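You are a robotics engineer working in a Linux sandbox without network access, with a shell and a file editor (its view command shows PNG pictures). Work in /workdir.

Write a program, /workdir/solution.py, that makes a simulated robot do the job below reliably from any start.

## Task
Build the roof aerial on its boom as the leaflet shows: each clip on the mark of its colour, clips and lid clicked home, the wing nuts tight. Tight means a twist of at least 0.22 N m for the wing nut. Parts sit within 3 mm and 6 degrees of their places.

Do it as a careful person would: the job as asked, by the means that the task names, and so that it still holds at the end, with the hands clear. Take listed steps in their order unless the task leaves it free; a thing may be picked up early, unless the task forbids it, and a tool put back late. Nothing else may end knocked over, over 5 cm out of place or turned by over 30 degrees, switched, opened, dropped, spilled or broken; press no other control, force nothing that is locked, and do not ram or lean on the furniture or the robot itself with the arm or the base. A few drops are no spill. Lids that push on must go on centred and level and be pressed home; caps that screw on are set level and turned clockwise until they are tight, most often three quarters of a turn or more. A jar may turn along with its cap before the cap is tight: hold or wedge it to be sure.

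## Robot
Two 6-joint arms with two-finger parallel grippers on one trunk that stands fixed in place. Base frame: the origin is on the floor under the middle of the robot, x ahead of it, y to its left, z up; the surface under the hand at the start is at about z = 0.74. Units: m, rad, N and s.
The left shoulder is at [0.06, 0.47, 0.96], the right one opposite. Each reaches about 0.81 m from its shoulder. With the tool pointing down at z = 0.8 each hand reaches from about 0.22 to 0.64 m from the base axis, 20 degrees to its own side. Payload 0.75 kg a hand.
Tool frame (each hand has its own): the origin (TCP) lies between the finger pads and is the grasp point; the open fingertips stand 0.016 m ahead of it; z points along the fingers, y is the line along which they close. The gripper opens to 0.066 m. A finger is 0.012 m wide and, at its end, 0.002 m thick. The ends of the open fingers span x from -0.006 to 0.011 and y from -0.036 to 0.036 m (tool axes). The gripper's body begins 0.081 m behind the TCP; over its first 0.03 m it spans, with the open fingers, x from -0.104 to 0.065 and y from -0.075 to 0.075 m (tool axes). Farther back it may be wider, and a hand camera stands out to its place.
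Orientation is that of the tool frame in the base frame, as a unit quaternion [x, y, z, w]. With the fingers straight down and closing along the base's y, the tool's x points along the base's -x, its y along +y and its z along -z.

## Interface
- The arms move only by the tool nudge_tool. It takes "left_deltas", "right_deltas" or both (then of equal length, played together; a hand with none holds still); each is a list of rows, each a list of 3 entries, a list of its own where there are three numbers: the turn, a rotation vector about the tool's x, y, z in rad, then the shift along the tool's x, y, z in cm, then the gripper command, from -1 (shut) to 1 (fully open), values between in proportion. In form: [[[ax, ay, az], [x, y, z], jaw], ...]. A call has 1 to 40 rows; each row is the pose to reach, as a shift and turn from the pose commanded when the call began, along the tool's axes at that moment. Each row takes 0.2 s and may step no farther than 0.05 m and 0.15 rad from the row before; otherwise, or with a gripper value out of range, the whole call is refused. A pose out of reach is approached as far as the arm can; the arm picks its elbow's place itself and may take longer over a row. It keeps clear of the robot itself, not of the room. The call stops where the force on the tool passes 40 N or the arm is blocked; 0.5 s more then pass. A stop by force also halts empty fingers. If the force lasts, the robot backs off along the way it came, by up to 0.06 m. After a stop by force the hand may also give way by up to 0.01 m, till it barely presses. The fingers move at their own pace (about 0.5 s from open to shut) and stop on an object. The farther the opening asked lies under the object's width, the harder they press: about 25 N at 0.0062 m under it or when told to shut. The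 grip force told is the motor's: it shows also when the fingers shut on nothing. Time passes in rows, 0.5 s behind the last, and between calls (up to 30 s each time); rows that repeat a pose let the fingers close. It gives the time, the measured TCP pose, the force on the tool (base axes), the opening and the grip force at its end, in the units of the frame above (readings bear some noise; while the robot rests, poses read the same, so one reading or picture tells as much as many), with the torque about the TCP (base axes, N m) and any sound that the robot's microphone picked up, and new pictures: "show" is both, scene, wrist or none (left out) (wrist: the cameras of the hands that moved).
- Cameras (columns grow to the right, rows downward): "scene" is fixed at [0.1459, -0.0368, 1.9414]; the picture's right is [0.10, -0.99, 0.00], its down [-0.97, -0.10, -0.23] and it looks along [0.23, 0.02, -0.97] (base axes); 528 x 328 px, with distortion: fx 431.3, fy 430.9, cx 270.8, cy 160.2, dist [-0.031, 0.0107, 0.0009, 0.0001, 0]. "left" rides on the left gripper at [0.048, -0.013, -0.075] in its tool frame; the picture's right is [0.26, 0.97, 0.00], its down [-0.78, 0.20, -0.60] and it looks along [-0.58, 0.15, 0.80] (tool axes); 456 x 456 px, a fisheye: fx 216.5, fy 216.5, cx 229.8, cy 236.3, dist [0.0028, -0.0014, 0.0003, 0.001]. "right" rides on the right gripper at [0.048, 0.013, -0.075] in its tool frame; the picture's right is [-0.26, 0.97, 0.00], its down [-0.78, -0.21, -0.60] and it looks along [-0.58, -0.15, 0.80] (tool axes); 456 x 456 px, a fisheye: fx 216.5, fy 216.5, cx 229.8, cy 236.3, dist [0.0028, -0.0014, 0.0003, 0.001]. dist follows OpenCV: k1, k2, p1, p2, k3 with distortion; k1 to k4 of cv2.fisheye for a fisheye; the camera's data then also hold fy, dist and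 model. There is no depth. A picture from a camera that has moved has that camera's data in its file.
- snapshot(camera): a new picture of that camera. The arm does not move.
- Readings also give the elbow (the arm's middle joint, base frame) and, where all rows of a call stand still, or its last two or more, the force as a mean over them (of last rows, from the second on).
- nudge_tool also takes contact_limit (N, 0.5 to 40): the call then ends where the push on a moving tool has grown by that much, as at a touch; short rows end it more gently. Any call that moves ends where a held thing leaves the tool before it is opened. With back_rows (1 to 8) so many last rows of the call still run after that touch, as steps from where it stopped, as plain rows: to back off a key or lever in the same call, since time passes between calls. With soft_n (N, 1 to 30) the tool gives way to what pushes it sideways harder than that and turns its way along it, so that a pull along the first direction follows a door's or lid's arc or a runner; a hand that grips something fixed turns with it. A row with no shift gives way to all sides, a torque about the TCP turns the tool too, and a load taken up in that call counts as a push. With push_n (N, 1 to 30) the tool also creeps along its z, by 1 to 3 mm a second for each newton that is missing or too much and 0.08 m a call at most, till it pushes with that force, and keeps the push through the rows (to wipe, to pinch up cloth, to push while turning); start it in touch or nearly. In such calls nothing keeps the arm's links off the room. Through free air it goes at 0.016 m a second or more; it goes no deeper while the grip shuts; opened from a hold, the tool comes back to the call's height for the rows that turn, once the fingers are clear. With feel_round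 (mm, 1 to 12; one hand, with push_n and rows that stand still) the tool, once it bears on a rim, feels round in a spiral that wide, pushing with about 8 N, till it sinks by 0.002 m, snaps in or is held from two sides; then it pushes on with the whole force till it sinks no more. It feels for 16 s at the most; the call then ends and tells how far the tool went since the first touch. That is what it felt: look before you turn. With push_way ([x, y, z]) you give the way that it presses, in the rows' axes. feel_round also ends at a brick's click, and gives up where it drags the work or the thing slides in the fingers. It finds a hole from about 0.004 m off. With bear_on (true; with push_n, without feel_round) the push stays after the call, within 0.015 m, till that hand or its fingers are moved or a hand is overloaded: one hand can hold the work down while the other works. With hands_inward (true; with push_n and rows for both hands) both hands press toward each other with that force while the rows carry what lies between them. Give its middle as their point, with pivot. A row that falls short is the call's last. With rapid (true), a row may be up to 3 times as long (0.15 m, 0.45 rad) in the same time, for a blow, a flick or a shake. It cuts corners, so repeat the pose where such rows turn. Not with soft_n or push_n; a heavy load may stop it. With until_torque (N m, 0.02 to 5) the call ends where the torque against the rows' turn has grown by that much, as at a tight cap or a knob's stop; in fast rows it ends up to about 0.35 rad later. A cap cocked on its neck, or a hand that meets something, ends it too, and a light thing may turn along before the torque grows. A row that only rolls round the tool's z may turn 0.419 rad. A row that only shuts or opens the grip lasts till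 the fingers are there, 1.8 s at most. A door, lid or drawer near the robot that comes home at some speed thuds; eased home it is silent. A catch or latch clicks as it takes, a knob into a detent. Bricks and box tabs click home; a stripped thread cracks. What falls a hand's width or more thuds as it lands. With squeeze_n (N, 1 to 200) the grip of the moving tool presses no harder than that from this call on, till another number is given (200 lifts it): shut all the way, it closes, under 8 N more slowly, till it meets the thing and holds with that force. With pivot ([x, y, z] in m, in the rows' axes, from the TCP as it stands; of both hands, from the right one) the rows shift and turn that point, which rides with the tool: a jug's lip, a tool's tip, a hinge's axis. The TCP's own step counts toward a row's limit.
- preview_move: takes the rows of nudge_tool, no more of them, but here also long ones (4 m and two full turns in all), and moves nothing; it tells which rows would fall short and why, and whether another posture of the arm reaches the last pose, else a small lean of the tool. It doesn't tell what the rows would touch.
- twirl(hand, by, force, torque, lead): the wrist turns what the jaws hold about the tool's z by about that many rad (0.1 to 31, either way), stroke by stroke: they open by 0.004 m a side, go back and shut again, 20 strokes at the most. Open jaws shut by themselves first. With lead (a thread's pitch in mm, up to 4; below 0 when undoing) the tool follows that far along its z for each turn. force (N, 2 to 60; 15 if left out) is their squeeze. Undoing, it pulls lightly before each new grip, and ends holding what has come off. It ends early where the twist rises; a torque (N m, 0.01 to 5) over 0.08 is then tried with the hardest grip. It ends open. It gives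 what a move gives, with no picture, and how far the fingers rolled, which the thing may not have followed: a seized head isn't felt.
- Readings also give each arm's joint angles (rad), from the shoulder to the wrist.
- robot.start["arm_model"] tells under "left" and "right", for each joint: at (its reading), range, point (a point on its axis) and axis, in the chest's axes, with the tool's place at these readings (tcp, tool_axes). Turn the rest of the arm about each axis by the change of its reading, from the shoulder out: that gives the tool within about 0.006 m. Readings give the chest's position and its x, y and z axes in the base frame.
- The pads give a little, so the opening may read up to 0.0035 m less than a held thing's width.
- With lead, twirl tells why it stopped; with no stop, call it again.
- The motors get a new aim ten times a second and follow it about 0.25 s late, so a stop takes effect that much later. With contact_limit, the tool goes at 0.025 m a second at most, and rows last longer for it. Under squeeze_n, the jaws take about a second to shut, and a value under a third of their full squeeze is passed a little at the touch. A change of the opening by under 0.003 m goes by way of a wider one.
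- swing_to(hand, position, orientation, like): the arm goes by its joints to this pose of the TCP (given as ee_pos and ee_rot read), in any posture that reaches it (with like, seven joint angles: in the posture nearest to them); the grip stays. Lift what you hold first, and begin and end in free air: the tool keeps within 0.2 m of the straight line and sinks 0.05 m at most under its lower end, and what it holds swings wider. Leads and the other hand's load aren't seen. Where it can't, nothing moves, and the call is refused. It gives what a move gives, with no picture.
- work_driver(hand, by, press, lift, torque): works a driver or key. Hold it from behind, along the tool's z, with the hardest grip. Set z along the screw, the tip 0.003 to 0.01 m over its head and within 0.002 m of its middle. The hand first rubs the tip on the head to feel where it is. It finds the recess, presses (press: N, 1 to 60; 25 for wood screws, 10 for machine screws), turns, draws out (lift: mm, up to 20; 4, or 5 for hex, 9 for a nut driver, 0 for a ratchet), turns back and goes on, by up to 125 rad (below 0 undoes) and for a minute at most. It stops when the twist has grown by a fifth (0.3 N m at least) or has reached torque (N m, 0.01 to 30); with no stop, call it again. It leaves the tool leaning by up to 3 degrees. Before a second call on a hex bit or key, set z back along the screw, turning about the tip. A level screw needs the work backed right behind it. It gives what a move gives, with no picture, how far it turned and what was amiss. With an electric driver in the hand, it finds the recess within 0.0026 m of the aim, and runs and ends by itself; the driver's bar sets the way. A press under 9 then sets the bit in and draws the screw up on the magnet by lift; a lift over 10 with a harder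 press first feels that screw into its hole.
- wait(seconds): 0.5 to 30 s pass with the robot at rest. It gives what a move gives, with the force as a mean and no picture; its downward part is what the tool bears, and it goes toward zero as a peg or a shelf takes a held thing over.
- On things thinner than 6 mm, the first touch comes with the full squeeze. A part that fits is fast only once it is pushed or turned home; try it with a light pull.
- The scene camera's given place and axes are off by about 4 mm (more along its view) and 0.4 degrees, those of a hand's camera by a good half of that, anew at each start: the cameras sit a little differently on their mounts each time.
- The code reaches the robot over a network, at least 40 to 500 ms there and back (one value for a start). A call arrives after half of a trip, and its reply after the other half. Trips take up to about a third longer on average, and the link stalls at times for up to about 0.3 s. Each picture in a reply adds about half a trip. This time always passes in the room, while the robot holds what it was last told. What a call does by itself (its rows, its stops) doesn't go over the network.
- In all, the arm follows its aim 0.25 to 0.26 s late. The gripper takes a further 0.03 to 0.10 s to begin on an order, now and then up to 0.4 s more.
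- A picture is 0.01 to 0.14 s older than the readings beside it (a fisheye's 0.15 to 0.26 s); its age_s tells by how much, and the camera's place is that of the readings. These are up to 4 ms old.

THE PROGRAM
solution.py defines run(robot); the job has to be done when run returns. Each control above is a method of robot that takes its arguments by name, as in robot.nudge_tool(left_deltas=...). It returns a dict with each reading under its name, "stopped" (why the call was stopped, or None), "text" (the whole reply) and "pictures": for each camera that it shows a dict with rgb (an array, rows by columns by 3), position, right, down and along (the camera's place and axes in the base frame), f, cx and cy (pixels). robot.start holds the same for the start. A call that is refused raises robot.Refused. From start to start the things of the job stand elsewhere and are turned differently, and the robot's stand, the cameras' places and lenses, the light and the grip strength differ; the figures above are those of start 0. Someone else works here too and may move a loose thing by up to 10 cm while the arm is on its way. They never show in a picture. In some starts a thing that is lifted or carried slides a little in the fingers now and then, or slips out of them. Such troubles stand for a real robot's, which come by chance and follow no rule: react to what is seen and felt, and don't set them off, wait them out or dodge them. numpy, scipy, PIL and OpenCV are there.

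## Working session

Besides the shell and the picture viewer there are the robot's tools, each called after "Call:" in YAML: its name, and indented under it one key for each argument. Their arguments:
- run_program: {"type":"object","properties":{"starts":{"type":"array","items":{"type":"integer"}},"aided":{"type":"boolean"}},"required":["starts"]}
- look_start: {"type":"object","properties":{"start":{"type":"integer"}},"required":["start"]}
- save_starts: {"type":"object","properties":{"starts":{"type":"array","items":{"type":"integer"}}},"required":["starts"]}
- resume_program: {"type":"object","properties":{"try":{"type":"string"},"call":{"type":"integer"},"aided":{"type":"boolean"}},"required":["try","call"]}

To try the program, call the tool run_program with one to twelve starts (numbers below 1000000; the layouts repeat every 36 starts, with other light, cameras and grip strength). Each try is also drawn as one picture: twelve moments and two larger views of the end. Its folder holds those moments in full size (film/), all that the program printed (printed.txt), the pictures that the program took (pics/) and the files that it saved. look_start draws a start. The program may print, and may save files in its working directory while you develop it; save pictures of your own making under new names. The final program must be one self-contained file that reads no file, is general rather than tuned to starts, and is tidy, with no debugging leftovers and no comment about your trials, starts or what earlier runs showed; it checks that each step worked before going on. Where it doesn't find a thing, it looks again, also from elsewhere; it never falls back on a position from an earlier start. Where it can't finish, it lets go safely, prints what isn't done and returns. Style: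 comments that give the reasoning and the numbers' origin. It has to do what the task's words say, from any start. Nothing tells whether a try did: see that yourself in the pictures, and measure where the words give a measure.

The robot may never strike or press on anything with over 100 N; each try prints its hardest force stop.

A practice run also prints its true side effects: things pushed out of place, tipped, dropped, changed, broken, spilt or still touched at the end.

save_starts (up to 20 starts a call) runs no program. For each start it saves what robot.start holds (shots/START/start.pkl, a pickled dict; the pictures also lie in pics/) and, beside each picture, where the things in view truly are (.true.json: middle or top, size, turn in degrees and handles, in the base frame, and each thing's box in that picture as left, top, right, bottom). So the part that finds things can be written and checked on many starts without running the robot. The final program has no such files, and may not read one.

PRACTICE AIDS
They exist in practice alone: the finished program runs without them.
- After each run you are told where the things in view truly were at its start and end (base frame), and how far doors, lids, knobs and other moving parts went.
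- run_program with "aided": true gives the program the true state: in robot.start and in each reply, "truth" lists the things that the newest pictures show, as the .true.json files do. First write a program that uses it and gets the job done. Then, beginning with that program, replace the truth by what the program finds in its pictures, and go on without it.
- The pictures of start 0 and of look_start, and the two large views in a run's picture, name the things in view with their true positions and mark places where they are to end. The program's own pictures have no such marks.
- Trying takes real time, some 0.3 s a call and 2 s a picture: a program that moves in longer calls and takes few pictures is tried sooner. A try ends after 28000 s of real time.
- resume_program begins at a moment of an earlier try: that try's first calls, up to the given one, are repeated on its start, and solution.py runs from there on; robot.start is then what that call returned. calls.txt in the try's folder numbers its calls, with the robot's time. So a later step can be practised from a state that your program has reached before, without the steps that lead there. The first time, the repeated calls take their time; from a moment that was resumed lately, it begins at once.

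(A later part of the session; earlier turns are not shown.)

```bash
cd /workdir && wc -l src/*.py && ls dev runs | head -150
```

```text
  335 src/10_geometry.py
  263 src/20_pictures.py
  122 src/30_belief.py
  196 src/40_arm.py
  237 src/50_room.py
  137 src/55_parts.py
  220 src/60_plan.py
  457 src/70_job.py
 1967 total
dev:
ba1.py
ba2.py
cam.py
col.py
col2.py
e1.py
e2.py
e3.py
e4.py
ed.py
ev.py
f1.py
f2.py
fing.py
geo.py
j1.py
j2.py
j3.py
k1.py
k2.py
k3.py
k4.py
lay.py
lg.py
lib0.py
lj.py
logwrap.py
mk.sh
ov.py
plot.py
pv.py
q1.py
q2.py
q3.py
q4.py
q5.py
r1.py
recon.py
reg.py
reg2.py
res.py
rp.py
s1.py
s2.py
sim.py
slim.py
t1.py
t10.py
t11.py
t12.py
t13.py
t14.py
t15.py
t2.py
t3.py
t4.py
t5.py
t6.py
t7.py
t8.py
t9.py
trace.py
v1.py
v2.py
v3.py
v4.py
v5.py
v6.py
x1.py
x2.py
x3.py
x4.py
x5.py
x6.py
x7.py
xa.py
xb.py

runs:
002_start1
004_start0
005_start0
005_start36
006_start0
007_start0
008_start11
008_start13
008_start17
008_start2
008_start22
008_start28
008_start33
008_start5
009_start11
009_start17
009_start2
009_start33
010_start0
011_start0
012_start0
013_start0
014_start0
015_start0
016_start0
017_start0
018_start0
019_start36
019_start37
019_start38
019_start39
019_start40
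019_start41
019_start42
019_start43
019_start44
019_start45
019_start46
019_start47
020_start38
021_start37
021_start51
021_start52
021_start59
022_start36
022_start37
022_start39
022_start40
022_start41
022_start43
023_start36
023_start37
024_start37
024_start41
024_start44
024_start46
024_start51
024_start52
024_start54
024_start57
025_start38
025_start40
025_start47
025_start48
025_start53
025_start54
025_start59
026_start59
027_start49
027_start56
```

```bash
cd /workdir && cat src/70_job.py
```

```text
# ---------------------------------------------------------------- the job

class DeadEnd(Exception):
    """The job cannot be finished."""


# How far the boom shifts in its cradle when a part goes on, and each kind of part on its seat.
BOOM_PLAY = doubt((0.5, 0.3, 0), (0, 0, 0.1))
SEAT_PLAY = {'click': doubt(0.1, 0.2), None: doubt((0.4, 0.4, 0.1), 0.4),
             'thread': doubt(0.2, (0.5, 0.5, 25))}
# Where to try a part, round its seat as seen (mm): the pictures are good to about 1 mm.
AIMS = ((0, 0), (0, 0), (0.7, -0.7), (-0.7, 0.7), (-0.7, -0.7), (0.7, 0.7))
# A nut rests on its stud this far over its seat, six turns of the thread.
THREAD = 6 * MM
# The task's 0.22 N m, the wrist's friction of up to 0.11 N m, and 0.2 N m to spare.
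TIGHT = 0.53
# Where the wrist ends a stroke (rad), which leaves it half a radian to draw a nut tight.
STROKE_END = 2.4
FINGERTIPS = np.array([3, 0, 16]) * MM


def play_between_pads(grip):
    """Between the pads a part can slide, and swivel about the line of their closing."""
    closing = abs(grip.pose[:3, 1])
    return doubt(0.6 - 0.55 * closing, 0.2 + closing) * (1 if grip.firm else 1.5)


def parking(arm):
    return pose((0.3, -0.44 * HANDS[arm.name], 1.0)) @ FINGERS_DOWN


def lookouts(arm):
    """Poses from which a hand's camera covers its half of the table, in two rows."""
    side = -HANDS[arm.name]
    # The right hand keeps inside its shoulder, for a wall may stand just beyond.
    lanes = [side * y for y in (0.6, 0.44, 0.28, 0.12) if side * y > -0.5]
    near = [pose((0.36, y, 0.96)) for y in lanes] + [pose((0.45, lanes[-1], 0.96))]
    far = [pose((0.53, y, 0.96), (0, 0, y - shoulder(arm.name)[1])) @ pose(turn=(0, -0.35, 0))
           for y in lanes[::-1]]
    return [place @ FINGERS_DOWN for place in near + far]


class Job:
    """One hand works at a time, while the other is parked."""

    def __init__(self, robot):
        belief = Belief()
        self.arms = [Arm(robot, name, belief) for name in HANDS]
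        self.steps = leaflet_steps(belief)
        self.room = Room(belief, sum(self.steps, []))

    # ------------------------------------------------------------ getting about, looking

    def travel(self, target, opening=None):
        """Goes round what is in the way, with the narrower of the old and the new opening."""
        arm = self.arm
        if opening and opening < arm.asked_opening:
            arm.set_opening(opening)
        arm.follow(Terrain(self.room, [arm.held]).route(arm, target))
        if opening and opening > arm.asked_opening:
            arm.set_opening(opening)

    def use(self, arm):
        if arm is not self.arm:
            self.travel(parking(self.arm))
            self.arm = arm

    def view_from(self, arm, place):
        # If the arm is stopped short, a picture from there serves as well.
        with contextlib.suppress(Setback):
            self.use(arm)
            self.travel(place, WIDE_OPEN)
        return self.arm.view()

    def views_round(self, place):
        """Close pictures of a place on the table from three sides."""
        terrain, spot = Terrain(self.room), np.r_[place[:2, 3], TABLE]
        arm = min(self.arms, key=lambda arm: norm(spot - shoulder(arm.name)))
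        x, y, _ = spot - shoulder(arm.name)
        for turn in (-1.6, 0, 1.6):
            for back, slant in itertools.product((0.09, 0.13, 0.18), np.arange(0, 1, 0.15)):
                post = (pose(spot, (0, 0, np.arctan2(y, x))) @ pose(turn=(0, -slant, 0))
                        @ about_z(turn) @ FINGERS_DOWN @ pose((0, 0, -back)))
                if (np.isfinite(strain(arm.hand.rough_angles(post)))
                        and not terrain.hits_hand(post[None], WIDE_OPEN, 16 * MM)):
                    view = self.view_from(arm, post)
                    self.room.observe(view, [self.room.boom])
                    yield view
                    break

    def survey(self):
        room, views = self.room, []
        for arm in self.arms:
            arm.follow([arm.hand.angles_for(parking(arm))])
        for shift in (0, -0.03):
            for arm in self.arms:
                views += [self.view_from(arm, pose((shift, -shift, 0)) @ place)
                          for place in lookouts(arm)]
                room.observe_fingers(arm, views)
            if room.find_boom(views):
                break
        else:
            raise DeadEnd('the boom is not to be seen')
        # The large parts go first, as bits of them look like the small ones.
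        for part in sorted(room.parts, key=lambda part: -norm(part.shape.high)):
            guesses = room.likely_places(part, views, [UPRIGHT], 4)
            any(room.find(part, views, [guess]) for guess in guesses)
        room.chart(views)

    def sweeps(self, last):
        """Sets of pictures in which to look for a thing: near its last place, then all over."""
        for reach in (0.27, np.inf):
            yield [self.view_from(arm, place) for arm in self.arms for place in lookouts(arm)
                   if apart(place, last) < reach]
        # The lookouts see the table's far strip only at a slant, and past the leaflets.
        for y in np.arange(0.7, -0.7, -0.1):
            if not self.room.standing[cells(np.array([0.75, y]))]:
                yield list(self.views_round(pose((0.75, y, 0))))

    def seek(self, part):
        """Looks for a part, upright or fallen, and closely at each hint of it."""
        room, last = self.room, part.pose
        for views in self.sweeps(last):
            hints = [place for _, place in room.likely_places(part, views, part.rests, 3)]
            for hint in hints + [last]:
                close = list(self.views_round(hint))
                row, column = np.maximum(cells(hint[:3, 3]), 100)
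                ground = GRID[row - 100:row + 100, column - 100:column + 100]
                guesses = [guess for rest in part.rests
                           for guess in room.likely_places(part, close, [rest], 2, ground)]
                if room.find(part, close, guesses, [PROPPED_UP]):
                    return
        raise DeadEnd(f'the {part.name} is not to be seen')

    def look(self, part, leeway):
        """Measures a part, which may have moved by about so much; False if it is missing."""
        room, view = self.room, self.arm.view()
        near = [other for other in room.things(but=part)[1:] if apart(other.pose, part.pose) < 0.18]
        for other in near + [part]:
            if not other.carrier:
                other.loosen(other.slipping(1.5, 2))
        room.observe(view, [room.boom] + near)
        fit = room.observe(view, [part], [leeway, 3 * leeway])[part]
        return fit.good or fit.hidden

    def look_at_held(self):
        return self.look(self.arm.held, 3 * play_between_pads(self.arm.grip))

    def nearest_seat(self, part):
        on_boom = inv(self.room.boom.pose) @ part.pose
        return min(part.seats, key=lambda seat: norm(step_between(seat, on_boom)))

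    def off_seat(self, part):
        """How far a part is from its seat: sideways, upward and in angle."""
        step = step_between(self.room.boom.pose @ self.nearest_seat(part), part.pose)
        return norm(step[:2]), step[2], norm(step[3:5] if part.fixing == 'thread' else step[3:])

    def is_seated(self, part, aside=3 * MM, above=2.5 * MM):
        return np.less(self.off_seat(part), (aside, above, 6 * DEGREE)).all()

    # ------------------------------------------------------------ handling

    def grasp(self, part, take):
        self.use(take.arm)
        arm, grip, expected = take.arm, take.grip, part.pose
        self.travel(raised(part.pose @ grip.pose @ BACKED, 15 * MM), grip.width + FINGER_ROOM)
        part.found = self.look(part, part.slipping(1.5, 2))
        if not part.found:
            raise Setback('it is not where it was')
        if norm(apply(part.pose - expected, part.cloud), axis=1).max() > 6 * MM:
            raise Setback('it has moved')
        arm.settle(part.pose @ grip.pose @ BACKED, doubt((1.5, 1.5, 3), 2))
        arm.held, arm.grip = part, grip
        arm.settle(part.pose @ grip.pose)
        arm.set_opening(0)
        # The pads give by up to 3.5 mm. In a grip that is not firm the part may turn narrower.
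        spare = arm.opening - grip.width
        if arm.shut_on_nothing or spare > 3 * MM or grip.firm and spare < -4.5 * MM:
            raise Setback('the fingers missed it')
        self.note_held(part)

    def note_held(self, part):
        # The pads centre the part and square it up; along them it stays as it was seen.
        hand, grip = self.arm.hand, self.arm.grip
        miss = step_between(grip.pose, inv(part.pose) @ hand.pose) * (1, 0, 1, 0, 1, 0)
        part.put(hand, inv(nudged(grip.pose, miss)), play_between_pads(grip) + FIT_FLOOR)

    def lift(self, take):
        arm = self.arm
        if len(take.way_out):
            arm.follow([arm.hand.angles_for(place @ take.grip.pose) for place in take.way_out])
        arm.slide(raised(arm.hand.pose, 0.04), 0.015)
        self.look_at_held()

    def back_off(self):
        with contextlib.suppress(Setback):
            self.arm.slide(self.arm.hand.pose @ BACKED)
            self.arm.slide(raised(self.arm.hand.pose, 15 * MM))

    def release(self):
        arm = self.arm
        # A hand that still pushed would drop as it opens.
        arm.ease()
        arm.set_opening(max(arm.grip.width, arm.opening) + FINGER_ROOM)
        arm.held = None
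        self.back_off()

    def set_down(self, part, place):
        arm = self.arm
        self.travel(raised(place, 25 * MM) @ arm.grip.pose)
        self.look_at_held()
        # The hand keeps to the pose that was planned, even if the part has swivelled in it.
        landing = place @ arm.grip.pose @ part.local
        sunk = apply(place, part.cloud)[:, 2].min() - apply(landing, part.cloud)[:, 2].min()
        arm.slide(raised(place, min(sunk, 8 * MM) - 2 * MM) @ arm.grip.pose, 0.005)
        part.lay(place)
        self.release()
        part.found = place[2, 2] > 0.99 and self.look(part, part.slipping(3, 3))

    def line_up(self, part, seat):
        """Brings the held part over a seat, until a picture shows it there."""
        for _ in range(3):
            self.arm.settle(raised(self.room.boom.pose @ seat, part.hover) @ inv(part.local),
                            doubt((0.9, 0.9, 3), 1.2))
            self.look_at_held()
            miss = step_between(self.room.boom.pose @ seat, part.pose)
            if norm(miss[:2]) < 1 * MM and norm(miss[3:]) < 2 * DEGREE:
                break

    def press(self, part, seat):
        """Lowers the held part onto a seat, and gives whether it went on."""
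        arm, resting = self.arm, THREAD if part.fixing == 'thread' else 0
        arm.lower(part.hover + 10 * MM)
        if not arm.clicked and self.off_seat(part)[1] > resting + 1.2 * MM:
            arm.rub((self.room.boom.pose @ seat - part.pose)[:2, 3])
            arm.lower(part.hover + 10 * MM)
        if part.fixing == 'click' and self.off_seat(part)[1] < 8 * MM:
            arm.push_to_click(4)
        self.room.boom.loosen(BOOM_PLAY)
        if part.fixing == 'click' and arm.clicked:
            return True
        # Under the full push the part would creep up between the pads.
        arm.ease(kept=0.3)
        seen = self.look_at_held()
        if part.fixing == 'thread':
            # Steel shows badly on metal, so the hand's height will do. Atop its stud a nut
            # stands at least 2 mm higher than on the thread.
            return self.is_seated(part, 2.5 * MM, resting + 1.2 * MM)
        return seen and self.is_seated(part, 1.5 * MM if part.fixing == 'click' else 3 * MM)

    def insert(self, part, seat):
        arm = self.arm
        arm.clicked = False
        self.travel(raised(self.room.boom.pose @ seat, part.hover + 15 * MM) @ inv(part.local))
        for x, y in AIMS:
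            self.look_at_held()
            bearable = doubt((3, 3, 6), (7, 7, 45)) if part.fixing == 'thread' else doubt(7, 15)
            if norm(step_between(inv(arm.grip.pose), part.local) / bearable) > 1:
                raise Setback('it has slid in the fingers')
            aim = pose((x * MM, y * MM, 0)) @ seat
            self.line_up(part, aim)
            hovering = arm.hand.pose
            if self.press(part, aim):
                return
            if part.fixing == 'thread':
                # Had the thread caught after all, the boom would come up with the nut.
                arm.roll(-0.6, 0.3)
            arm.slide(raised(hovering, 5 * MM))
        raise Setback('it does not go home')

    def regrip(self, nut, height):
        """Goes half a turn back round the wings, and shuts with the tips so high over the seat."""
        arm, seat = self.arm, (self.room.boom.pose @ nut.seats[0])[:3, 3]

        def over_stud(tips):
            heading = np.arctan2(-arm.hand.pose[0, 1], arm.hand.pose[1, 1])
            return raised(pose(seat, (0, 0, heading)), tips + FINGERTIPS[2]) @ FINGERS_DOWN

        arm.ease()
        # The wings span 34 mm; the tips rise so as to pass over the strap's hump.
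        arm.set_opening(43 * MM)
        if arm.rolled > np.pi + LOWEST[5]:
            arm.settle(over_stud(13 * MM), doubt(3, 4))
            arm.roll(-np.pi, 0.4)
        arm.settle(over_stud(height), doubt((1.3, 1.3, 2), 2))
        arm.set_opening(0)
        if arm.opening < 8 * MM:
            raise Setback('the fingers missed its hub')

    def tighten(self):
        """Turns on in small steps, each adding about 0.1 N m once a nut bears; gives if tight."""
        arm = self.arm
        for _ in range(12):
            if arm.torque[2] < TIGHT and arm.rolled < HIGHEST[5]:
                arm.roll(0.1, 0.3)
        tight = arm.torque[2] >= TIGHT
        # The wrist unwinds, so as not to flick on as the fingers open.
        arm.roll(-0.04, 0.3)
        return tight

    def screw(self, nut):
        """Half a turn at a time. Should the hub slip, the fingers' edges drive the wings."""
        arm, turns, misses = self.arm, 0, 0
        arm.roll(min(1.5, STROKE_END - arm.rolled), 0.3, until_torque=0.2)
        self.note_on_boom(nut)
        for _ in range(26):
            try:
                # The tips keep 3 mm over the foot of the nut, which sinks 1 mm a turn.
                self.regrip(nut, max(THREAD + (3 - turns) * MM, 5.5 * MM) - misses * MM)
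            except Setback:
                misses += 1
                if misses > 2:
                    raise
                self.release()
                self.room.boom.loosen(BOOM_PLAY)
                self.room.observe(arm.view(), [self.room.boom])
                continue
            start, misses = arm.rolled, 0
            stopped = arm.roll(STROKE_END - start, 0.3, until_torque=0.2)
            turns += (arm.rolled - start) / (2 * np.pi)
            # A rising twist before the fourth of the six turns is a rub, not the seat.
            if stopped and turns > 3.5 and self.tighten():
                nut.put(arm.hand, inv(arm.grip.pose), SEAT_PLAY['thread'])
                return
        raise DeadEnd(f'{nut.name} does not get tight')

    def thumb(self, part):
        """Presses a clip home with the shut fingertips, which cannot slide down it as pads do."""
        arm = self.arm
        way = apply(part.pose, part.shape.high * (0, 0, 1)) - apply(arm.hand.pose, FINGERTIPS)
        over = raised(pose(way) @ arm.hand.pose, 10 * MM)
        arm.set_opening(3 * MM)
        with contextlib.suppress(Setback):
            arm.settle(over, doubt((1.5, 1.5, 3), 3))
            arm.lower(40 * MM)
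            arm.push_to_click(6)
        self.back_off()
        arm.set_opening(arm.grip.width + FINGER_ROOM)

    def note_on_boom(self, part):
        part.put(self.room.boom, self.nearest_seat(part), SEAT_PLAY[part.fixing])

    def fasten(self, part):
        """Lets go of a part on its seat, and checks that it stays there."""
        if part.fixing == 'thread':
            self.screw(part)
        self.note_on_boom(part)
        self.release()
        if part.fixing == 'click' and not self.arm.clicked:
            self.thumb(part)
        self.room.boom.loosen(BOOM_PLAY)
        self.look(part, doubt(2, 3))
        # A clip that has not clicked stands only 1 mm proud, so the sound must tell.
        part.fitted = {'click': self.arm.clicked, 'thread': True,
                       None: self.is_seated(part)}[part.fixing]
        if not part.fitted:
            raise Setback('it does not sit right')

    def move(self, part, take, drop):
        """Takes a part to its seat, or one stage nearer."""
        self.grasp(part, take)
        self.lift(take)
        if drop.seat is None:
            self.set_down(part, drop.place)
        else:
            self.insert(part, drop.seat)
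            self.fasten(part)

    def free_hand(self):
        """Sets down what the hand carries; lets go of what it only touches."""
        arm, part = self.arm, self.arm.held
        for _ in range(2):
            if arm.held and part.carrier is arm.hand and not arm.shut_on_nothing:
                place = Planner(self.room, self.arms, part).to_table(arm, arm.grip).place
                with contextlib.suppress(Setback):
                    if place is None:
                        arm.lower(arm.hand.pose[2, 3] - TABLE)
                        break
                    self.set_down(part, place)
        if arm.held:
            part.lay(part.pose)
            part.found = False
            self.release()

    # ------------------------------------------------------------ the order of work

    def next_move(self, due):
        """A part to move, how to take it and where to."""
        planner = functools.partial(Planner, self.room, self.arms)
        loose = [part for part in self.room.parts if not part.fitted]

        def shut_in_by(part):
            seat = self.room.boom.pose @ part.seats[0]
            return [other for other in loose if other is not part and apart(other.pose, seat) < 0.3
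                    and planner(other, loose, [part]).best_take().cost
                    > planner(other, loose).best_take().cost + 0.8]

        in_the_way = []
        for part in due:
            plan = planner(part)
            take = plan.best_take(lambda *hold: plan.onward(*hold).cost)
            hindered = shut_in_by(part) if take.arm else [part]
            if not hindered:
                return part, take, plan.onward(take.arm, take.grip)
            in_the_way += hindered
        # Each part that is due would shut another one in, or is itself hemmed in by one.
        for part in in_the_way:
            for other in sorted(loose, key=lambda other: apart(other.pose, part.pose))[:5]:
                if planner(part, [other]).best_take().arm:
                    later = planner(other, fitted=set(loose[:loose.index(other)] + due) - {other})
                    take = planner(other).best_take(lambda *hold: later.to_table(*hold).cost)
                    if take.arm:
                        return other, take, later.to_table(take.arm, take.grip)
        raise DeadEnd(f'no hand gets at the {in_the_way[0].name}')

    def take_stock(self):
        """Finds what has gone missing, and gives the parts that the leaflet asks for next."""
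        room = self.room
        if any(arm.popped for arm in self.arms):
            # That is the sound of a clip coming off.
            for part in [part for part in room.parts if part.fitted and part.fixing == 'click']:
                part.fitted = part.found = any(room.observe(view, [part])[part].good
                                               for view in self.views_round(part.pose))
            for arm in self.arms:
                arm.popped = False
        for part in room.parts:
            if not part.found:
                self.seek(part)
        undone = ([part for part in step if not part.fitted] for step in self.steps)
        return next(filter(None, undone), [])

    def build(self):
        self.survey()
        tries = collections.Counter()
        while due := self.take_stock():
            part, take, drop = self.next_move(due)
            tries[part] += 1
            if tries[part] > 10:
                raise DeadEnd(f'the {part.name} was tried too often')
            try:
                self.move(part, take, drop)
            except Setback as setback:
                print(f'Trying the {part.name} again: {setback}.')
                self.free_hand()


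def run(robot):
    job = Job(robot)
    try:
        job.build()
    except (DeadEnd, Setback) as reason:
        job.free_hand()
        left = ', '.join(part.name for part in job.room.parts if not part.fitted)
        print(f'Stopped: {reason}. Not fitted: {left}.')
    with contextlib.suppress(Setback):
        job.travel(parking(job.arm))
```

```bash
cd /workdir && cat src/40_arm.py src/10_geometry.py
```

```text
# ---------------------------------------------------------------- moving an arm

class Setback(Exception):
    """A step did not go as meant; the part is to be looked for and tried anew."""


WIDE_OPEN = 0.066
# For each joint, measured by small moves and pushes: by how much it misses a step as it
# breaks loose (rad), and how stiff it is (N m a rad).
SCATTER = np.array([1.5, 3.5, 3.5, 3, 3, 3]) / 1000
STIFFNESS = np.array([300, 340, 300, 80, 85, 20])


class Arm:
    """Moves one arm by its joints, making up for their sag and friction."""

    def __init__(self, robot, name, belief):
        self.robot, self.name = robot, name
        self.take_readings(robot.start)
        self.hand = TrueHand(belief, name, self.angles)
        # Which way each joint last went, and by how much a touch holds it back.
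        self.ways, self.behind = np.zeros((2, 6))
        self.asked_opening = WIDE_OPEN
        self.held = self.grip = None
        self.clicked = self.popped = False
        self.wood_hues = []
        picture = robot.start['pictures'][name]
        axes = np.transpose([picture['right'], picture['down'], picture['along']])
        told = pose(picture['position'], Rotation.from_matrix(axes).as_rotvec())
        self.camera = Frame(belief)
        self.camera.put(self.hand, inv(tool_pose(name, self.angles)) @ told, doubt((2, 2, 4), 0.3))

    def take_readings(self, reply):
        # The third of the seven angles belongs to no joint.
        self.angles = np.delete(reply[self.name + '_joint angles'], 2)
        self.opening = reply[self.name + '_grip_width']
        self.force = np.array(reply[self.name + '_contact_force'])
        self.torque = np.array(reply[self.name + '_torque'])

    def aim(self, angles, ways):
        """The pose to command so that joints coming these ways stop at these angles.

        Measured by moving to and fro: each joint stops short by its friction, and the
        shoulder and the elbow also sag under their load (rad).
        """
        load = joint_loads(angles)[1]
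        friction = np.array([0.0017, 0.006 + 0.012 * load, 0.0047, 0.0015, 0.0022, 0.0018])
        sag = np.array([0, 0.025 * load, 0.005, 0, 0, 0])
        return tool_pose(self.name, angles - sag + friction * ways)

    def course(self, waypoints, pace):
        """Commanded poses through joint waypoints, the first being the present one."""
        here, self.behind = self.angles + self.behind, np.zeros(6)
        aims = [self.aim(here, self.ways)]
        for goal in waypoints:
            # Under half a step of the encoders a joint is as near as it can be told.
            moving = abs(goal - here) > 0.0008
            goal = np.where(moving, goal, here)
            self.ways = np.where(moving, np.sign(goal - here), self.ways)
            fine = [self.aim(angles, self.ways) for angles in np.linspace(here, goal, 9)]
            steps = np.array([step_between(a, b) for a, b in itertools.pairwise(fine)])
            rows = 8 * max(norm(steps[:, :3], axis=1).max() / pace,
                           norm(steps[:, 3:], axis=1).max() / 0.135)
            if norm(step_between(aims[-1], fine[0])) > 0.002:
                aims.append(fine[0])
            aims += [self.aim(angles, self.ways)
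                     for angles in np.linspace(here, goal, int(rows) + 2)[1:]]
            here = goal
        return aims

    def play(self, aims, **options):
        """Sends commanded poses as rows, 40 to a call, and gives why they stopped if they did."""
        jaw = 2 * self.asked_opening / WIDE_OPEN - 1
        for first in range(0, len(aims) - 1, 40):
            steps = [step_between(aims[first], aim) for aim in aims[first + 1:first + 41]]
            rows = [[step[3:].tolist(), (step[:3] * 100).tolist(), jaw] for step in steps]
            try:
                reply = self.robot.nudge_tool(**{self.name + '_deltas': rows}, **options)
            except self.robot.Refused as reason:
                raise Setback(reason) from None
            self.take_readings(reply)
            self.hand.read(self.angles)
            self.clicked |= any(word in str(reply.get('heard')) for word in ('snap', 'click'))
            self.popped |= 'pop' in str(reply.get('heard'))
            if reply['stopped']:
                self.ways, self.behind = np.zeros((2, 6))
                return reply['stopped']
        return None

    def follow(self, waypoints, pace=0.04):
        if np.isnan(waypoints).any():
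            raise Setback('out of reach')
        aims = self.course(waypoints, pace)
        stopped = self.play(aims + aims[-1:])
        if self.shut_on_nothing:
            raise Setback('it slipped out of the fingers')
        if stopped:
            raise Setback(stopped)

    def line(self, start, target):
        """Joint waypoints, 15 mm apart at most, along a straight line of the true hand."""
        step = step_between(start, target)
        shares = np.linspace(0, 1, int(norm(step[:3]) / 0.015) + 2)[1:]
        return [self.hand.angles_for(nudged(start, share * step)) for share in shares]

    def slide(self, target, pace=0.01):
        self.follow(self.line(self.hand.pose, target), pace)

    def levers(self):
        """Columns: how each joint shifts and turns the hand, in the base's axes."""
        return adjoint(pose(-self.hand.pose[:3, 3])) @ joint_twists(self.name, self.angles)

    def settle(self, target, within=doubt((0.9, 0.9, 2), 1.2)):
        """Goes straight to a pose in free air and corrects what the joints fell short by."""
        self.slide(target)
        came = self.ways
        for _ in range(8):
            miss = adjoint(pose(-target[:3, 3]) @ target) @ step_between(self.hand.pose, target)
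            if norm(miss / within) < 1:
                break
            # Every joint that moves adds its scatter, twice over if it turns back, so only
            # those move that are worth it.
            choices = []
            for chosen in itertools.product((0, 1), repeat=6):
                levers = self.levers() * chosen / within[:, None]
                turns = np.linalg.lstsq(levers, miss / within, rcond=None)[0]
                scatter = norm(levers * SCATTER * np.sqrt(1 + (turns * came < 0)))
                left = np.hypot(norm(levers @ turns - miss / within), scatter)
                choices.append((left, turns))
            self.follow([self.angles + min(choices[1:], key=lambda choice: choice[0])[1]])

    def lower(self, farthest):
        """Goes straight down till the hand trails its command by 5 mm, a push of some 10 N."""
        for _ in np.arange(4 * MM, farthest, 4 * MM):
            if self.levers()[2] @ self.behind < -5 * MM:
                break
            asked = self.hand.angles_for(raised(self.hand.pose, -4 * MM)) + self.behind
            self.follow([asked], 0.01)
            self.behind = asked - self.angles

    def rub(self, shift):
        """Keeps the push and spirals in on a point so far aside, for a peg to find its hole.

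        The wrist alone does this, as it has the least friction.
        """
        asked, wrist = self.angles + self.behind, self.levers()[[0, 1, 5], 3:]
        circles = [shift + radius * np.array([np.cos(i * np.pi / 4), np.sin(i * np.pi / 4)])
                   for i, radius in enumerate(np.linspace(3 * MM, 0, 33))]
        course = [asked] + [asked + np.r_[0, 0, 0, np.linalg.solve(wrist, (x, y, 0))]
                            for x, y in circles]
        first = self.aim(asked, self.ways)
        self.ways = self.ways * (1, 1, 1, 0, 0, 0)
        if not self.play([first] + [self.aim(angles, self.ways) for angles in course]):
            self.behind = course[-1] - self.angles

    def push_to_click(self, steps):
        """Asks the springy joints for 5 N more a step, keeping short of the 40 N stop."""
        for _ in range(steps):
            if self.clicked or self.force[2] > 30:
                break
            before = self.angles + self.behind
            asked = before - 5 * self.levers()[2] / STIFFNESS
            if self.play([self.aim(angles, self.ways) for angles in (before, asked, asked)]):
                break
            self.behind = asked - self.angles

    def ease(self, kept=0.0):
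        """Keeps a share of the push. With none, each joint is left amid its friction."""
        before = self.aim(self.angles + self.behind, self.ways)
        self.ways, self.behind = self.ways * bool(kept), self.behind * kept
        self.play([before] + [self.aim(self.angles + self.behind, self.ways)] * 2)

    def roll(self, angle, pace, **options):
        """Turns the last joint alone, clockwise from above, and gives why it stopped if it did."""
        turns = np.linspace(0, angle, int(abs(angle) / pace) + 2)
        self.ways[5] = np.sign(angle) * HANDS[self.name]
        return self.play([about_z(turn) for turn in turns], **options)

    @property
    def rolled(self):
        return self.angles[5] * HANDS[self.name]

    def set_opening(self, opening):
        self.asked_opening = float(np.clip(opening, 0, WIDE_OPEN))
        # A stop halts the fingers too, so the order is then given once more.
        if self.play([np.eye(4)] * 5):
            self.play([np.eye(4)] * 5)

    @property
    def shut_on_nothing(self):
        return self.opening < 1 * MM

    def view(self):
        return View(self, self.robot.snapshot(camera=self.name)['pictures'][self.name])


"""Builds the roof aerial on its boom, in the order of the leaflet.

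The arms' own readings are some degrees off, while the pegs and studs allow about a
millimetre. So everything is measured by the hand cameras: a solid model of each part
is fitted to the edges in the pictures, and one Kalman filter keeps the parts' poses
together with the errors of the arms. A part that cannot be taken to its seat with
one grip is set down on a bare patch of the table and taken anew, by either hand.

Poses are 4 x 4 matrices. Lengths are in metres, except in the drawings of the parts.
"""
import collections
import contextlib
import functools
import itertools

import cv2
import numpy as np
from scipy.spatial.transform import Rotation

MM = 0.001
DEGREE = np.pi / 180
TABLE = 0.74


# ---------------------------------------------------------------- poses

inv = np.linalg.inv
norm = np.linalg.norm


def pose(shift=(0, 0, 0), turn=(0, 0, 0)):
    matrix = np.eye(4)
    matrix[:3, :3] = cv2.Rodrigues(np.array(turn, float))[0]
    matrix[:3, 3] = shift
    return matrix


def about_z(angle):
    return pose(turn=(0, 0, angle))


def raised(matrix, height):
    return pose((0, 0, height)) @ matrix


def apply(matrix, points):
    return points @ matrix[:3, :3].T + matrix[:3, 3]


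def apart(first, second):
    return norm(first[:2, 3] - second[:2, 3])


def nudged(matrix, step):
    """The pose moved by a step (shift, then rotation vector) in its own axes."""
    return matrix @ pose(step[:3], step[3:])


def step_between(first, second):
    matrix = inv(first) @ second
    return np.r_[matrix[:3, 3], Rotation.from_matrix(matrix[:3, :3]).as_rotvec()]


def adjoint(matrix):
    """Converts a small step in the pose's own axes into one in the outer frame."""
    axes, origin = matrix[:3, :3], matrix[:3, 3]
    return np.block([[axes, np.cross(origin, axes.T).T], [np.zeros((3, 3)), axes]])


def doubt(millimetres, degrees):
    """Standard deviations of a pose, along and about its own axes."""
    return np.r_[np.ones(3) * millimetres * MM, np.ones(3) * degrees * DEGREE]


FINGERS_DOWN = pose(turn=(0, np.pi, 0))


# ---------------------------------------------------------------- solids

def loft(first, second, paint):
    """A convex solid between two outlines with equally many corners, given in mm."""
    return np.array(first, float) * MM, np.array(second, float) * MM, paint


def prism(outline, axis, low, high, paint):
    outline = np.array(outline, float)
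    return loft(np.insert(outline, axis, low, 1), np.insert(outline, axis, high, 1), paint)


def rectangle(x0, x1, y0, y1, z):
    return [(x0, y0, z), (x1, y0, z), (x1, y1, z), (x0, y1, z)]


def box(x0, x1, y0, y1, z0, z1, paint):
    return loft(rectangle(x0, x1, y0, y1, z0), rectangle(x0, x1, y0, y1, z1), paint)


def rod(start, end, radius, paint):
    along = np.subtract(end, start) / norm(np.subtract(end, start))
    across = np.cross(along, (0, 1, 0) if abs(along[2]) > 0.9 else (0, 0, 1))
    angles = np.arange(16)[:, None] * np.pi / 8
    ring = radius * (np.cos(angles) * across + np.sin(angles) * np.cross(along, across))
    return loft(start + ring, end + ring, paint)


def hole(y, z, radius):
    return rod((0, y, z - 0.1), (0, y, z + 0.02), radius, 'hole')


class Shape:
    """Convex solids, kept as planes (to cast rays) and as edges (to fit pictures)."""

    def __init__(self, solids):
        self.solids = solids
        normals, offsets, starts, ends, faces, firsts = [], [], [], [], [], [0]
        for low, high, _ in solids:
            count, i = len(low), np.arange(len(low))
            low_next, high_next = np.roll(low, -1, 0), np.roll(high, -1, 0)
            normal = np.vstack([np.cross(low_next - high, high_next - low),
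                                np.cross(low[1] - low[0], low[2] - low[0]),
                                np.cross(high[1] - high[0], high[2] - high[0])])
            on_face = np.vstack([(low + high + low_next + high_next) / 4, low[0], high[0]])
            outward = np.sign(((on_face - (low + high).mean(0) / 2) * normal).sum(1))
            normal *= (outward / norm(normal, axis=1))[:, None]
            normals.append(normal)
            offsets.append((normal * on_face).sum(1))
            starts += [low, low, high]
            ends += [high, low_next, high_next]
            faces += [firsts[-1] + np.c_[i, other]
                      for other in ((i - 1) % count, i * 0 + count, i * 0 + count + 1)]
            firsts.append(firsts[-1] + count + 2)
        self.normals, self.offsets = np.vstack(normals), np.concatenate(offsets)
        self.starts, self.ends, self.faces = np.vstack(starts), np.vstack(ends), np.vstack(faces)
        self.firsts = firsts[:-1]
        self.owners = np.repeat(np.arange(len(solids)), np.diff(firsts))
        self.paints = np.array([solid[2] for solid in solids])
        self.low, self.high = self.starts.min(0), self.starts.max(0)

    def cast(self, origin, rays):
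        """The rays that come near: their numbers, and the range, paint and normal they hit."""
        with np.errstate(all='ignore'):
            near, far = np.sort([(self.low - origin) / rays, (self.high - origin) / rays], axis=0)
            chosen = np.flatnonzero(np.maximum(near.max(1), 0) < far.min(1))
            slope = rays[chosen] @ self.normals.T
            ranges = (self.offsets - self.normals @ origin) / slope
        entries = np.where(slope < 0, ranges, -np.inf)
        enter = np.maximum.reduceat(entries, self.firsts, 1)
        leave = np.minimum.reduceat(np.where(slope >= 0, ranges, np.inf), self.firsts, 1)
        enter = np.where((enter < leave) & (enter > 0), enter, np.inf)
        solid = enter.argmin(1)
        face = np.where(self.owners == solid[:, None], entries, -np.inf).argmax(1)
        return chosen, enter.min(1), self.paints[solid], self.normals[face]

    def edges(self, eye):
        """Points, 0.5 mm apart, on the edges facing the eye; their steps; which are creases."""
        facing = (self.normals @ eye > self.offsets)[self.faces]
        creased = self.normals[self.faces].prod(1).sum(1) < 0.9
        span = self.ends - self.starts
        shown = (facing.sum(1) == 1) | facing.all(1) & creased
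        counts = np.round(norm(span, axis=1) / (0.5 * MM)).astype(int) * shown
        edge = np.repeat(np.arange(len(span)), counts)
        along = np.arange(len(edge)) - (np.cumsum(counts) - counts)[edge] + 0.5
        steps = span[edge] / counts[edge, None]
        return self.starts[edge] + steps * along[:, None], steps, creased[edge]


# ---------------------------------------------------------------- the kit
# Drawings in mm, measured in close pictures. Each part is drawn the way it sits on the
# boom: x across the boom, y along it toward the studs, z up from the part's foot. The
# polished rods are drawn as thin as they look, for their flanks mirror the table.

COLOURS = ('red', 'orange', 'yellow', 'green', 'blue', 'purple', 'white')
MARKS = {'black': 60, **{colour: -44 * i for i, colour in enumerate(COLOURS)}}
STUD_TOPS = {264: 75, 180: 75, 122: 66}
SIDES = (1, -1)


def boom_solids():
    solids = [box(-9, 9, -280, 280, 30, 48, 'alloy')]
    solids += [box(-9, 9, s * 280, s * 282, 30, 48, 'black') for s in SIDES]
    solids += [rod((0, y, 47), (0, y, top), 2.8, 'steel') for y, top in STUD_TOPS.items()]
    for colour, y in MARKS.items():
        solids += [box(s * 3.5, s * 9.1, y - 6, y + 6, 40, 48.1, colour) for s in SIDES]
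        solids.append(hole(y, 48, 2))
    return solids


def cradle_solids():
    posts = ((-292, -276), (-161, -147), (88, 102), (262, 292))
    return [box(-22, 22, -292, 292, 0, 10, 'wood')] + [
        box(-18, 18, y0, y1, 10, 42, 'wood') for y0, y1 in posts]


def legs(half_length, paint):
    return [box(s * 9.3, s * 14.4, -half_length, half_length, 0, 12, paint) for s in SIDES]


def director_solids(colour):
    reach = 92 - 4 * COLOURS.index(colour)
    return legs(8, colour) + [box(-14.4, 14.4, -8, 8, 12, 27, colour),
                              rod((-reach, 0, 20.5), (reach, 0, 20.5), 3.3, 'chrome')]


def dipole_solids():
    solids = legs(15, 'black') + [box(-25, 25, -20, 20, 12, 24.5, 'black'),
                                  box(-16, 16, -11, 11, 24, 25.6, 'board')]
    for s in SIDES:
        bend = [(s * (104.5 + 14 * np.sin(a)), s * 14 * np.cos(a), 18.5)
                for a in np.linspace(0, np.pi, 6)]
        course = [(-s * 104.5, s * 14, 18.5)] + bend
        solids += [rod(a, b, 2.2, 'chrome') for a, b in itertools.pairwise(course)]
        solids += [box(s * 21.4, s * 25, -20, 20, 24, 36, 'black'),
                   box(-25, 25, s * 16.4, s * 20, 24, 36, 'black')]
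    return solids


def lid_solids():
    return [box(-25, 25, -20, 20, 6.3, 14.6, 'grey'), box(-21, 21, -16, 16, 0, 6.3, 'grey'),
            rod((0, 0, 14), (0, 0, 25), 4.5, 'chrome')]


def saddle_solids():
    solids = [box(-16, 16, -6, 6, 0, 5.7, 'black')]
    for s in SIDES:
        half = [(s * y, z) for y, z in ((6, 0), (55, 0), (55, 16), (20, 16), (6, 5.7))]
        solids += [prism(half, 0, -16, 16, 'black'), hole(s * 42, 16, 3.2)]
    return solids


def strap_solids():
    solids = [box(-13, 13, -9.1, 9.1, 12, 15, 'brass')]
    for s in SIDES:
        slope = [(s * y, z) for y, z in ((9.1, 15), (20.3, 3), (19.3, 0), (8.1, 12))]
        solids += [prism(slope, 0, -13, 13, 'brass'), hole(s * 42, 3, 3.2),
                   box(-13, 13, s * 19.3, s * 55, 0, 3, 'brass')]
    return solids


def reflector_solids():
    return legs(13, 'black') + [box(-14.4, 14.4, -13, 13, 12, 18, 'black'),
                                box(-150, 150, -13, 13, 18, 21, 'alloy'), hole(0, 21, 3.3)]


def nut_solids():
    wing = ((5.9, 2.1), (16.5, 10.5), (16.6, 19.1), (14.1, 21.8), (9, 20.3), (5.9, 11.4))
    return [rod((0, 0, 0), (0, 0, 10), 7.6, 'steel'), hole(0, 10, 3)] + [
        prism([(s * y, z) for y, z in wing], 0, -2, 2, 'steel') for s in SIDES]


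def finger_solids(opening, sections, paint):
    """Both fingers in the tool frame; a section's y counts outward from the pad."""
    solids = []
    for s in SIDES:
        pad = opening / MM / 2
        outlines = [rectangle(x0, x1, s * (pad + y0), s * (pad + y1), z)
                    for x0, x1, y0, y1, z in sections]
        solids += [loft(a, b, paint) for a, b in itertools.pairwise(outlines)]
    return solids


# The tapered ends as the camera sees them, and a slightly larger cover of the whole finger.
FINGER_ENDS = ((-1.8, 8.2, 0, 2, 15.7), (-21.6, 19.2, 5.5, 26.1, -40))
FINGER_COVER = ((-2.6, 9, -0.6, 2.8, 16.5), (-23, 20.5, 3.5, 27, -40), (-23, 33, 4, 34, -50),
                (-23, 33, 4, 34, -81))


# ---------------------------------------------------------------- arm geometry
# From robot.start["arm_model"]: waist, shoulder and elbow, then a wrist whose three axes
# meet. The left arm counts its rolls the other way round.

HANDS = {'left': -1, 'right': 1}
UPPER_ARM, FOREARM, HAND_LENGTH = (0.06, 0, 0.30), 0.30, 0.1995
ELBOW_STRAIGHT = np.arctan2(UPPER_ARM[0], UPPER_ARM[2])


def shoulder(hand):
    return np.array([0.06, -0.47 * HANDS[hand], 0.96])


def joint_axes(hand):
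    roll, pitch = (0, 0, HANDS[hand]), (0, 1, 0)
    return np.array([roll, pitch, pitch, roll, pitch, roll])


def joint_frames(hand, angles):
    """The frame of each joint; the last one is the tool's."""
    still = (0, 0, 0)
    links = (shoulder(hand), still, UPPER_ARM, (0, 0, FOREARM), still, (0, 0, HAND_LENGTH))
    steps = map(pose, links, joint_axes(hand) * angles[:, None])
    return list(itertools.accumulate(steps, np.matmul))


def tool_pose(hand, angles):
    return joint_frames(hand, angles)[-1]


def joint_twists(hand, angles):
    """Columns: the step that a turn of each joint gives the tool, in the base frame."""
    return np.transpose([adjoint(frame)[:, 3:] @ axis for frame, axis
                         in zip(joint_frames(hand, angles), joint_axes(hand))])


def joint_angles(hand, poses):
    """Elbow-up angles for one tool pose or an array of them; NaN beyond the reach."""
    side, upper = HANDS[hand], norm(UPPER_ARM)
    wrist = poses[..., :3, 3] - HAND_LENGTH * poses[..., :3, 2] - shoulder(hand)
    x, y, z = np.moveaxis(wrist, -1, 0)
    cosine = (x * x + y * y + z * z - upper ** 2 - FOREARM ** 2) / (2 * upper * FOREARM)
    bend = np.arccos(np.where(abs(cosine) < 1, cosine, np.nan))
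    waist = np.arctan2(y, x)
    lean = (np.arctan2(np.hypot(x, y), z)
            - np.arctan2(FOREARM * np.sin(bend), upper + FOREARM * np.cos(bend)))

    def mix(angle, first, second):
        cos, sin = np.cos(angle)[..., None], np.sin(angle)[..., None]
        return cos * first + sin * second, cos * second - sin * first

    # The rows of the tool's orientation as seen from the forearm.
    outward, row_y = mix(waist, poses[..., 0, :3], poses[..., 1, :3])
    row_z, row_x = mix(lean + bend, poses[..., 2, :3], outward)
    return np.stack([side * waist, lean - ELBOW_STRAIGHT, bend + ELBOW_STRAIGHT,
                     side * np.arctan2(row_y[..., 2], row_x[..., 2]),
                     np.arccos(np.clip(row_z[..., 2], -1, 1)),
                     side * np.arctan2(row_z[..., 1], -row_z[..., 0])], -1)


def joint_loads(angles):
    """The arm's own weight on each joint, as about 1 with the arm stretched out."""
    slope = angles[1] + angles[2]
    hand = np.sin(slope + angles[4])
    elbow = np.sin(slope) + 0.2 * hand
    return np.array([0, (1.8 * np.sin(angles[1] + ELBOW_STRAIGHT) + elbow) / 2.3, elbow,
                     0, hand, 0])
```

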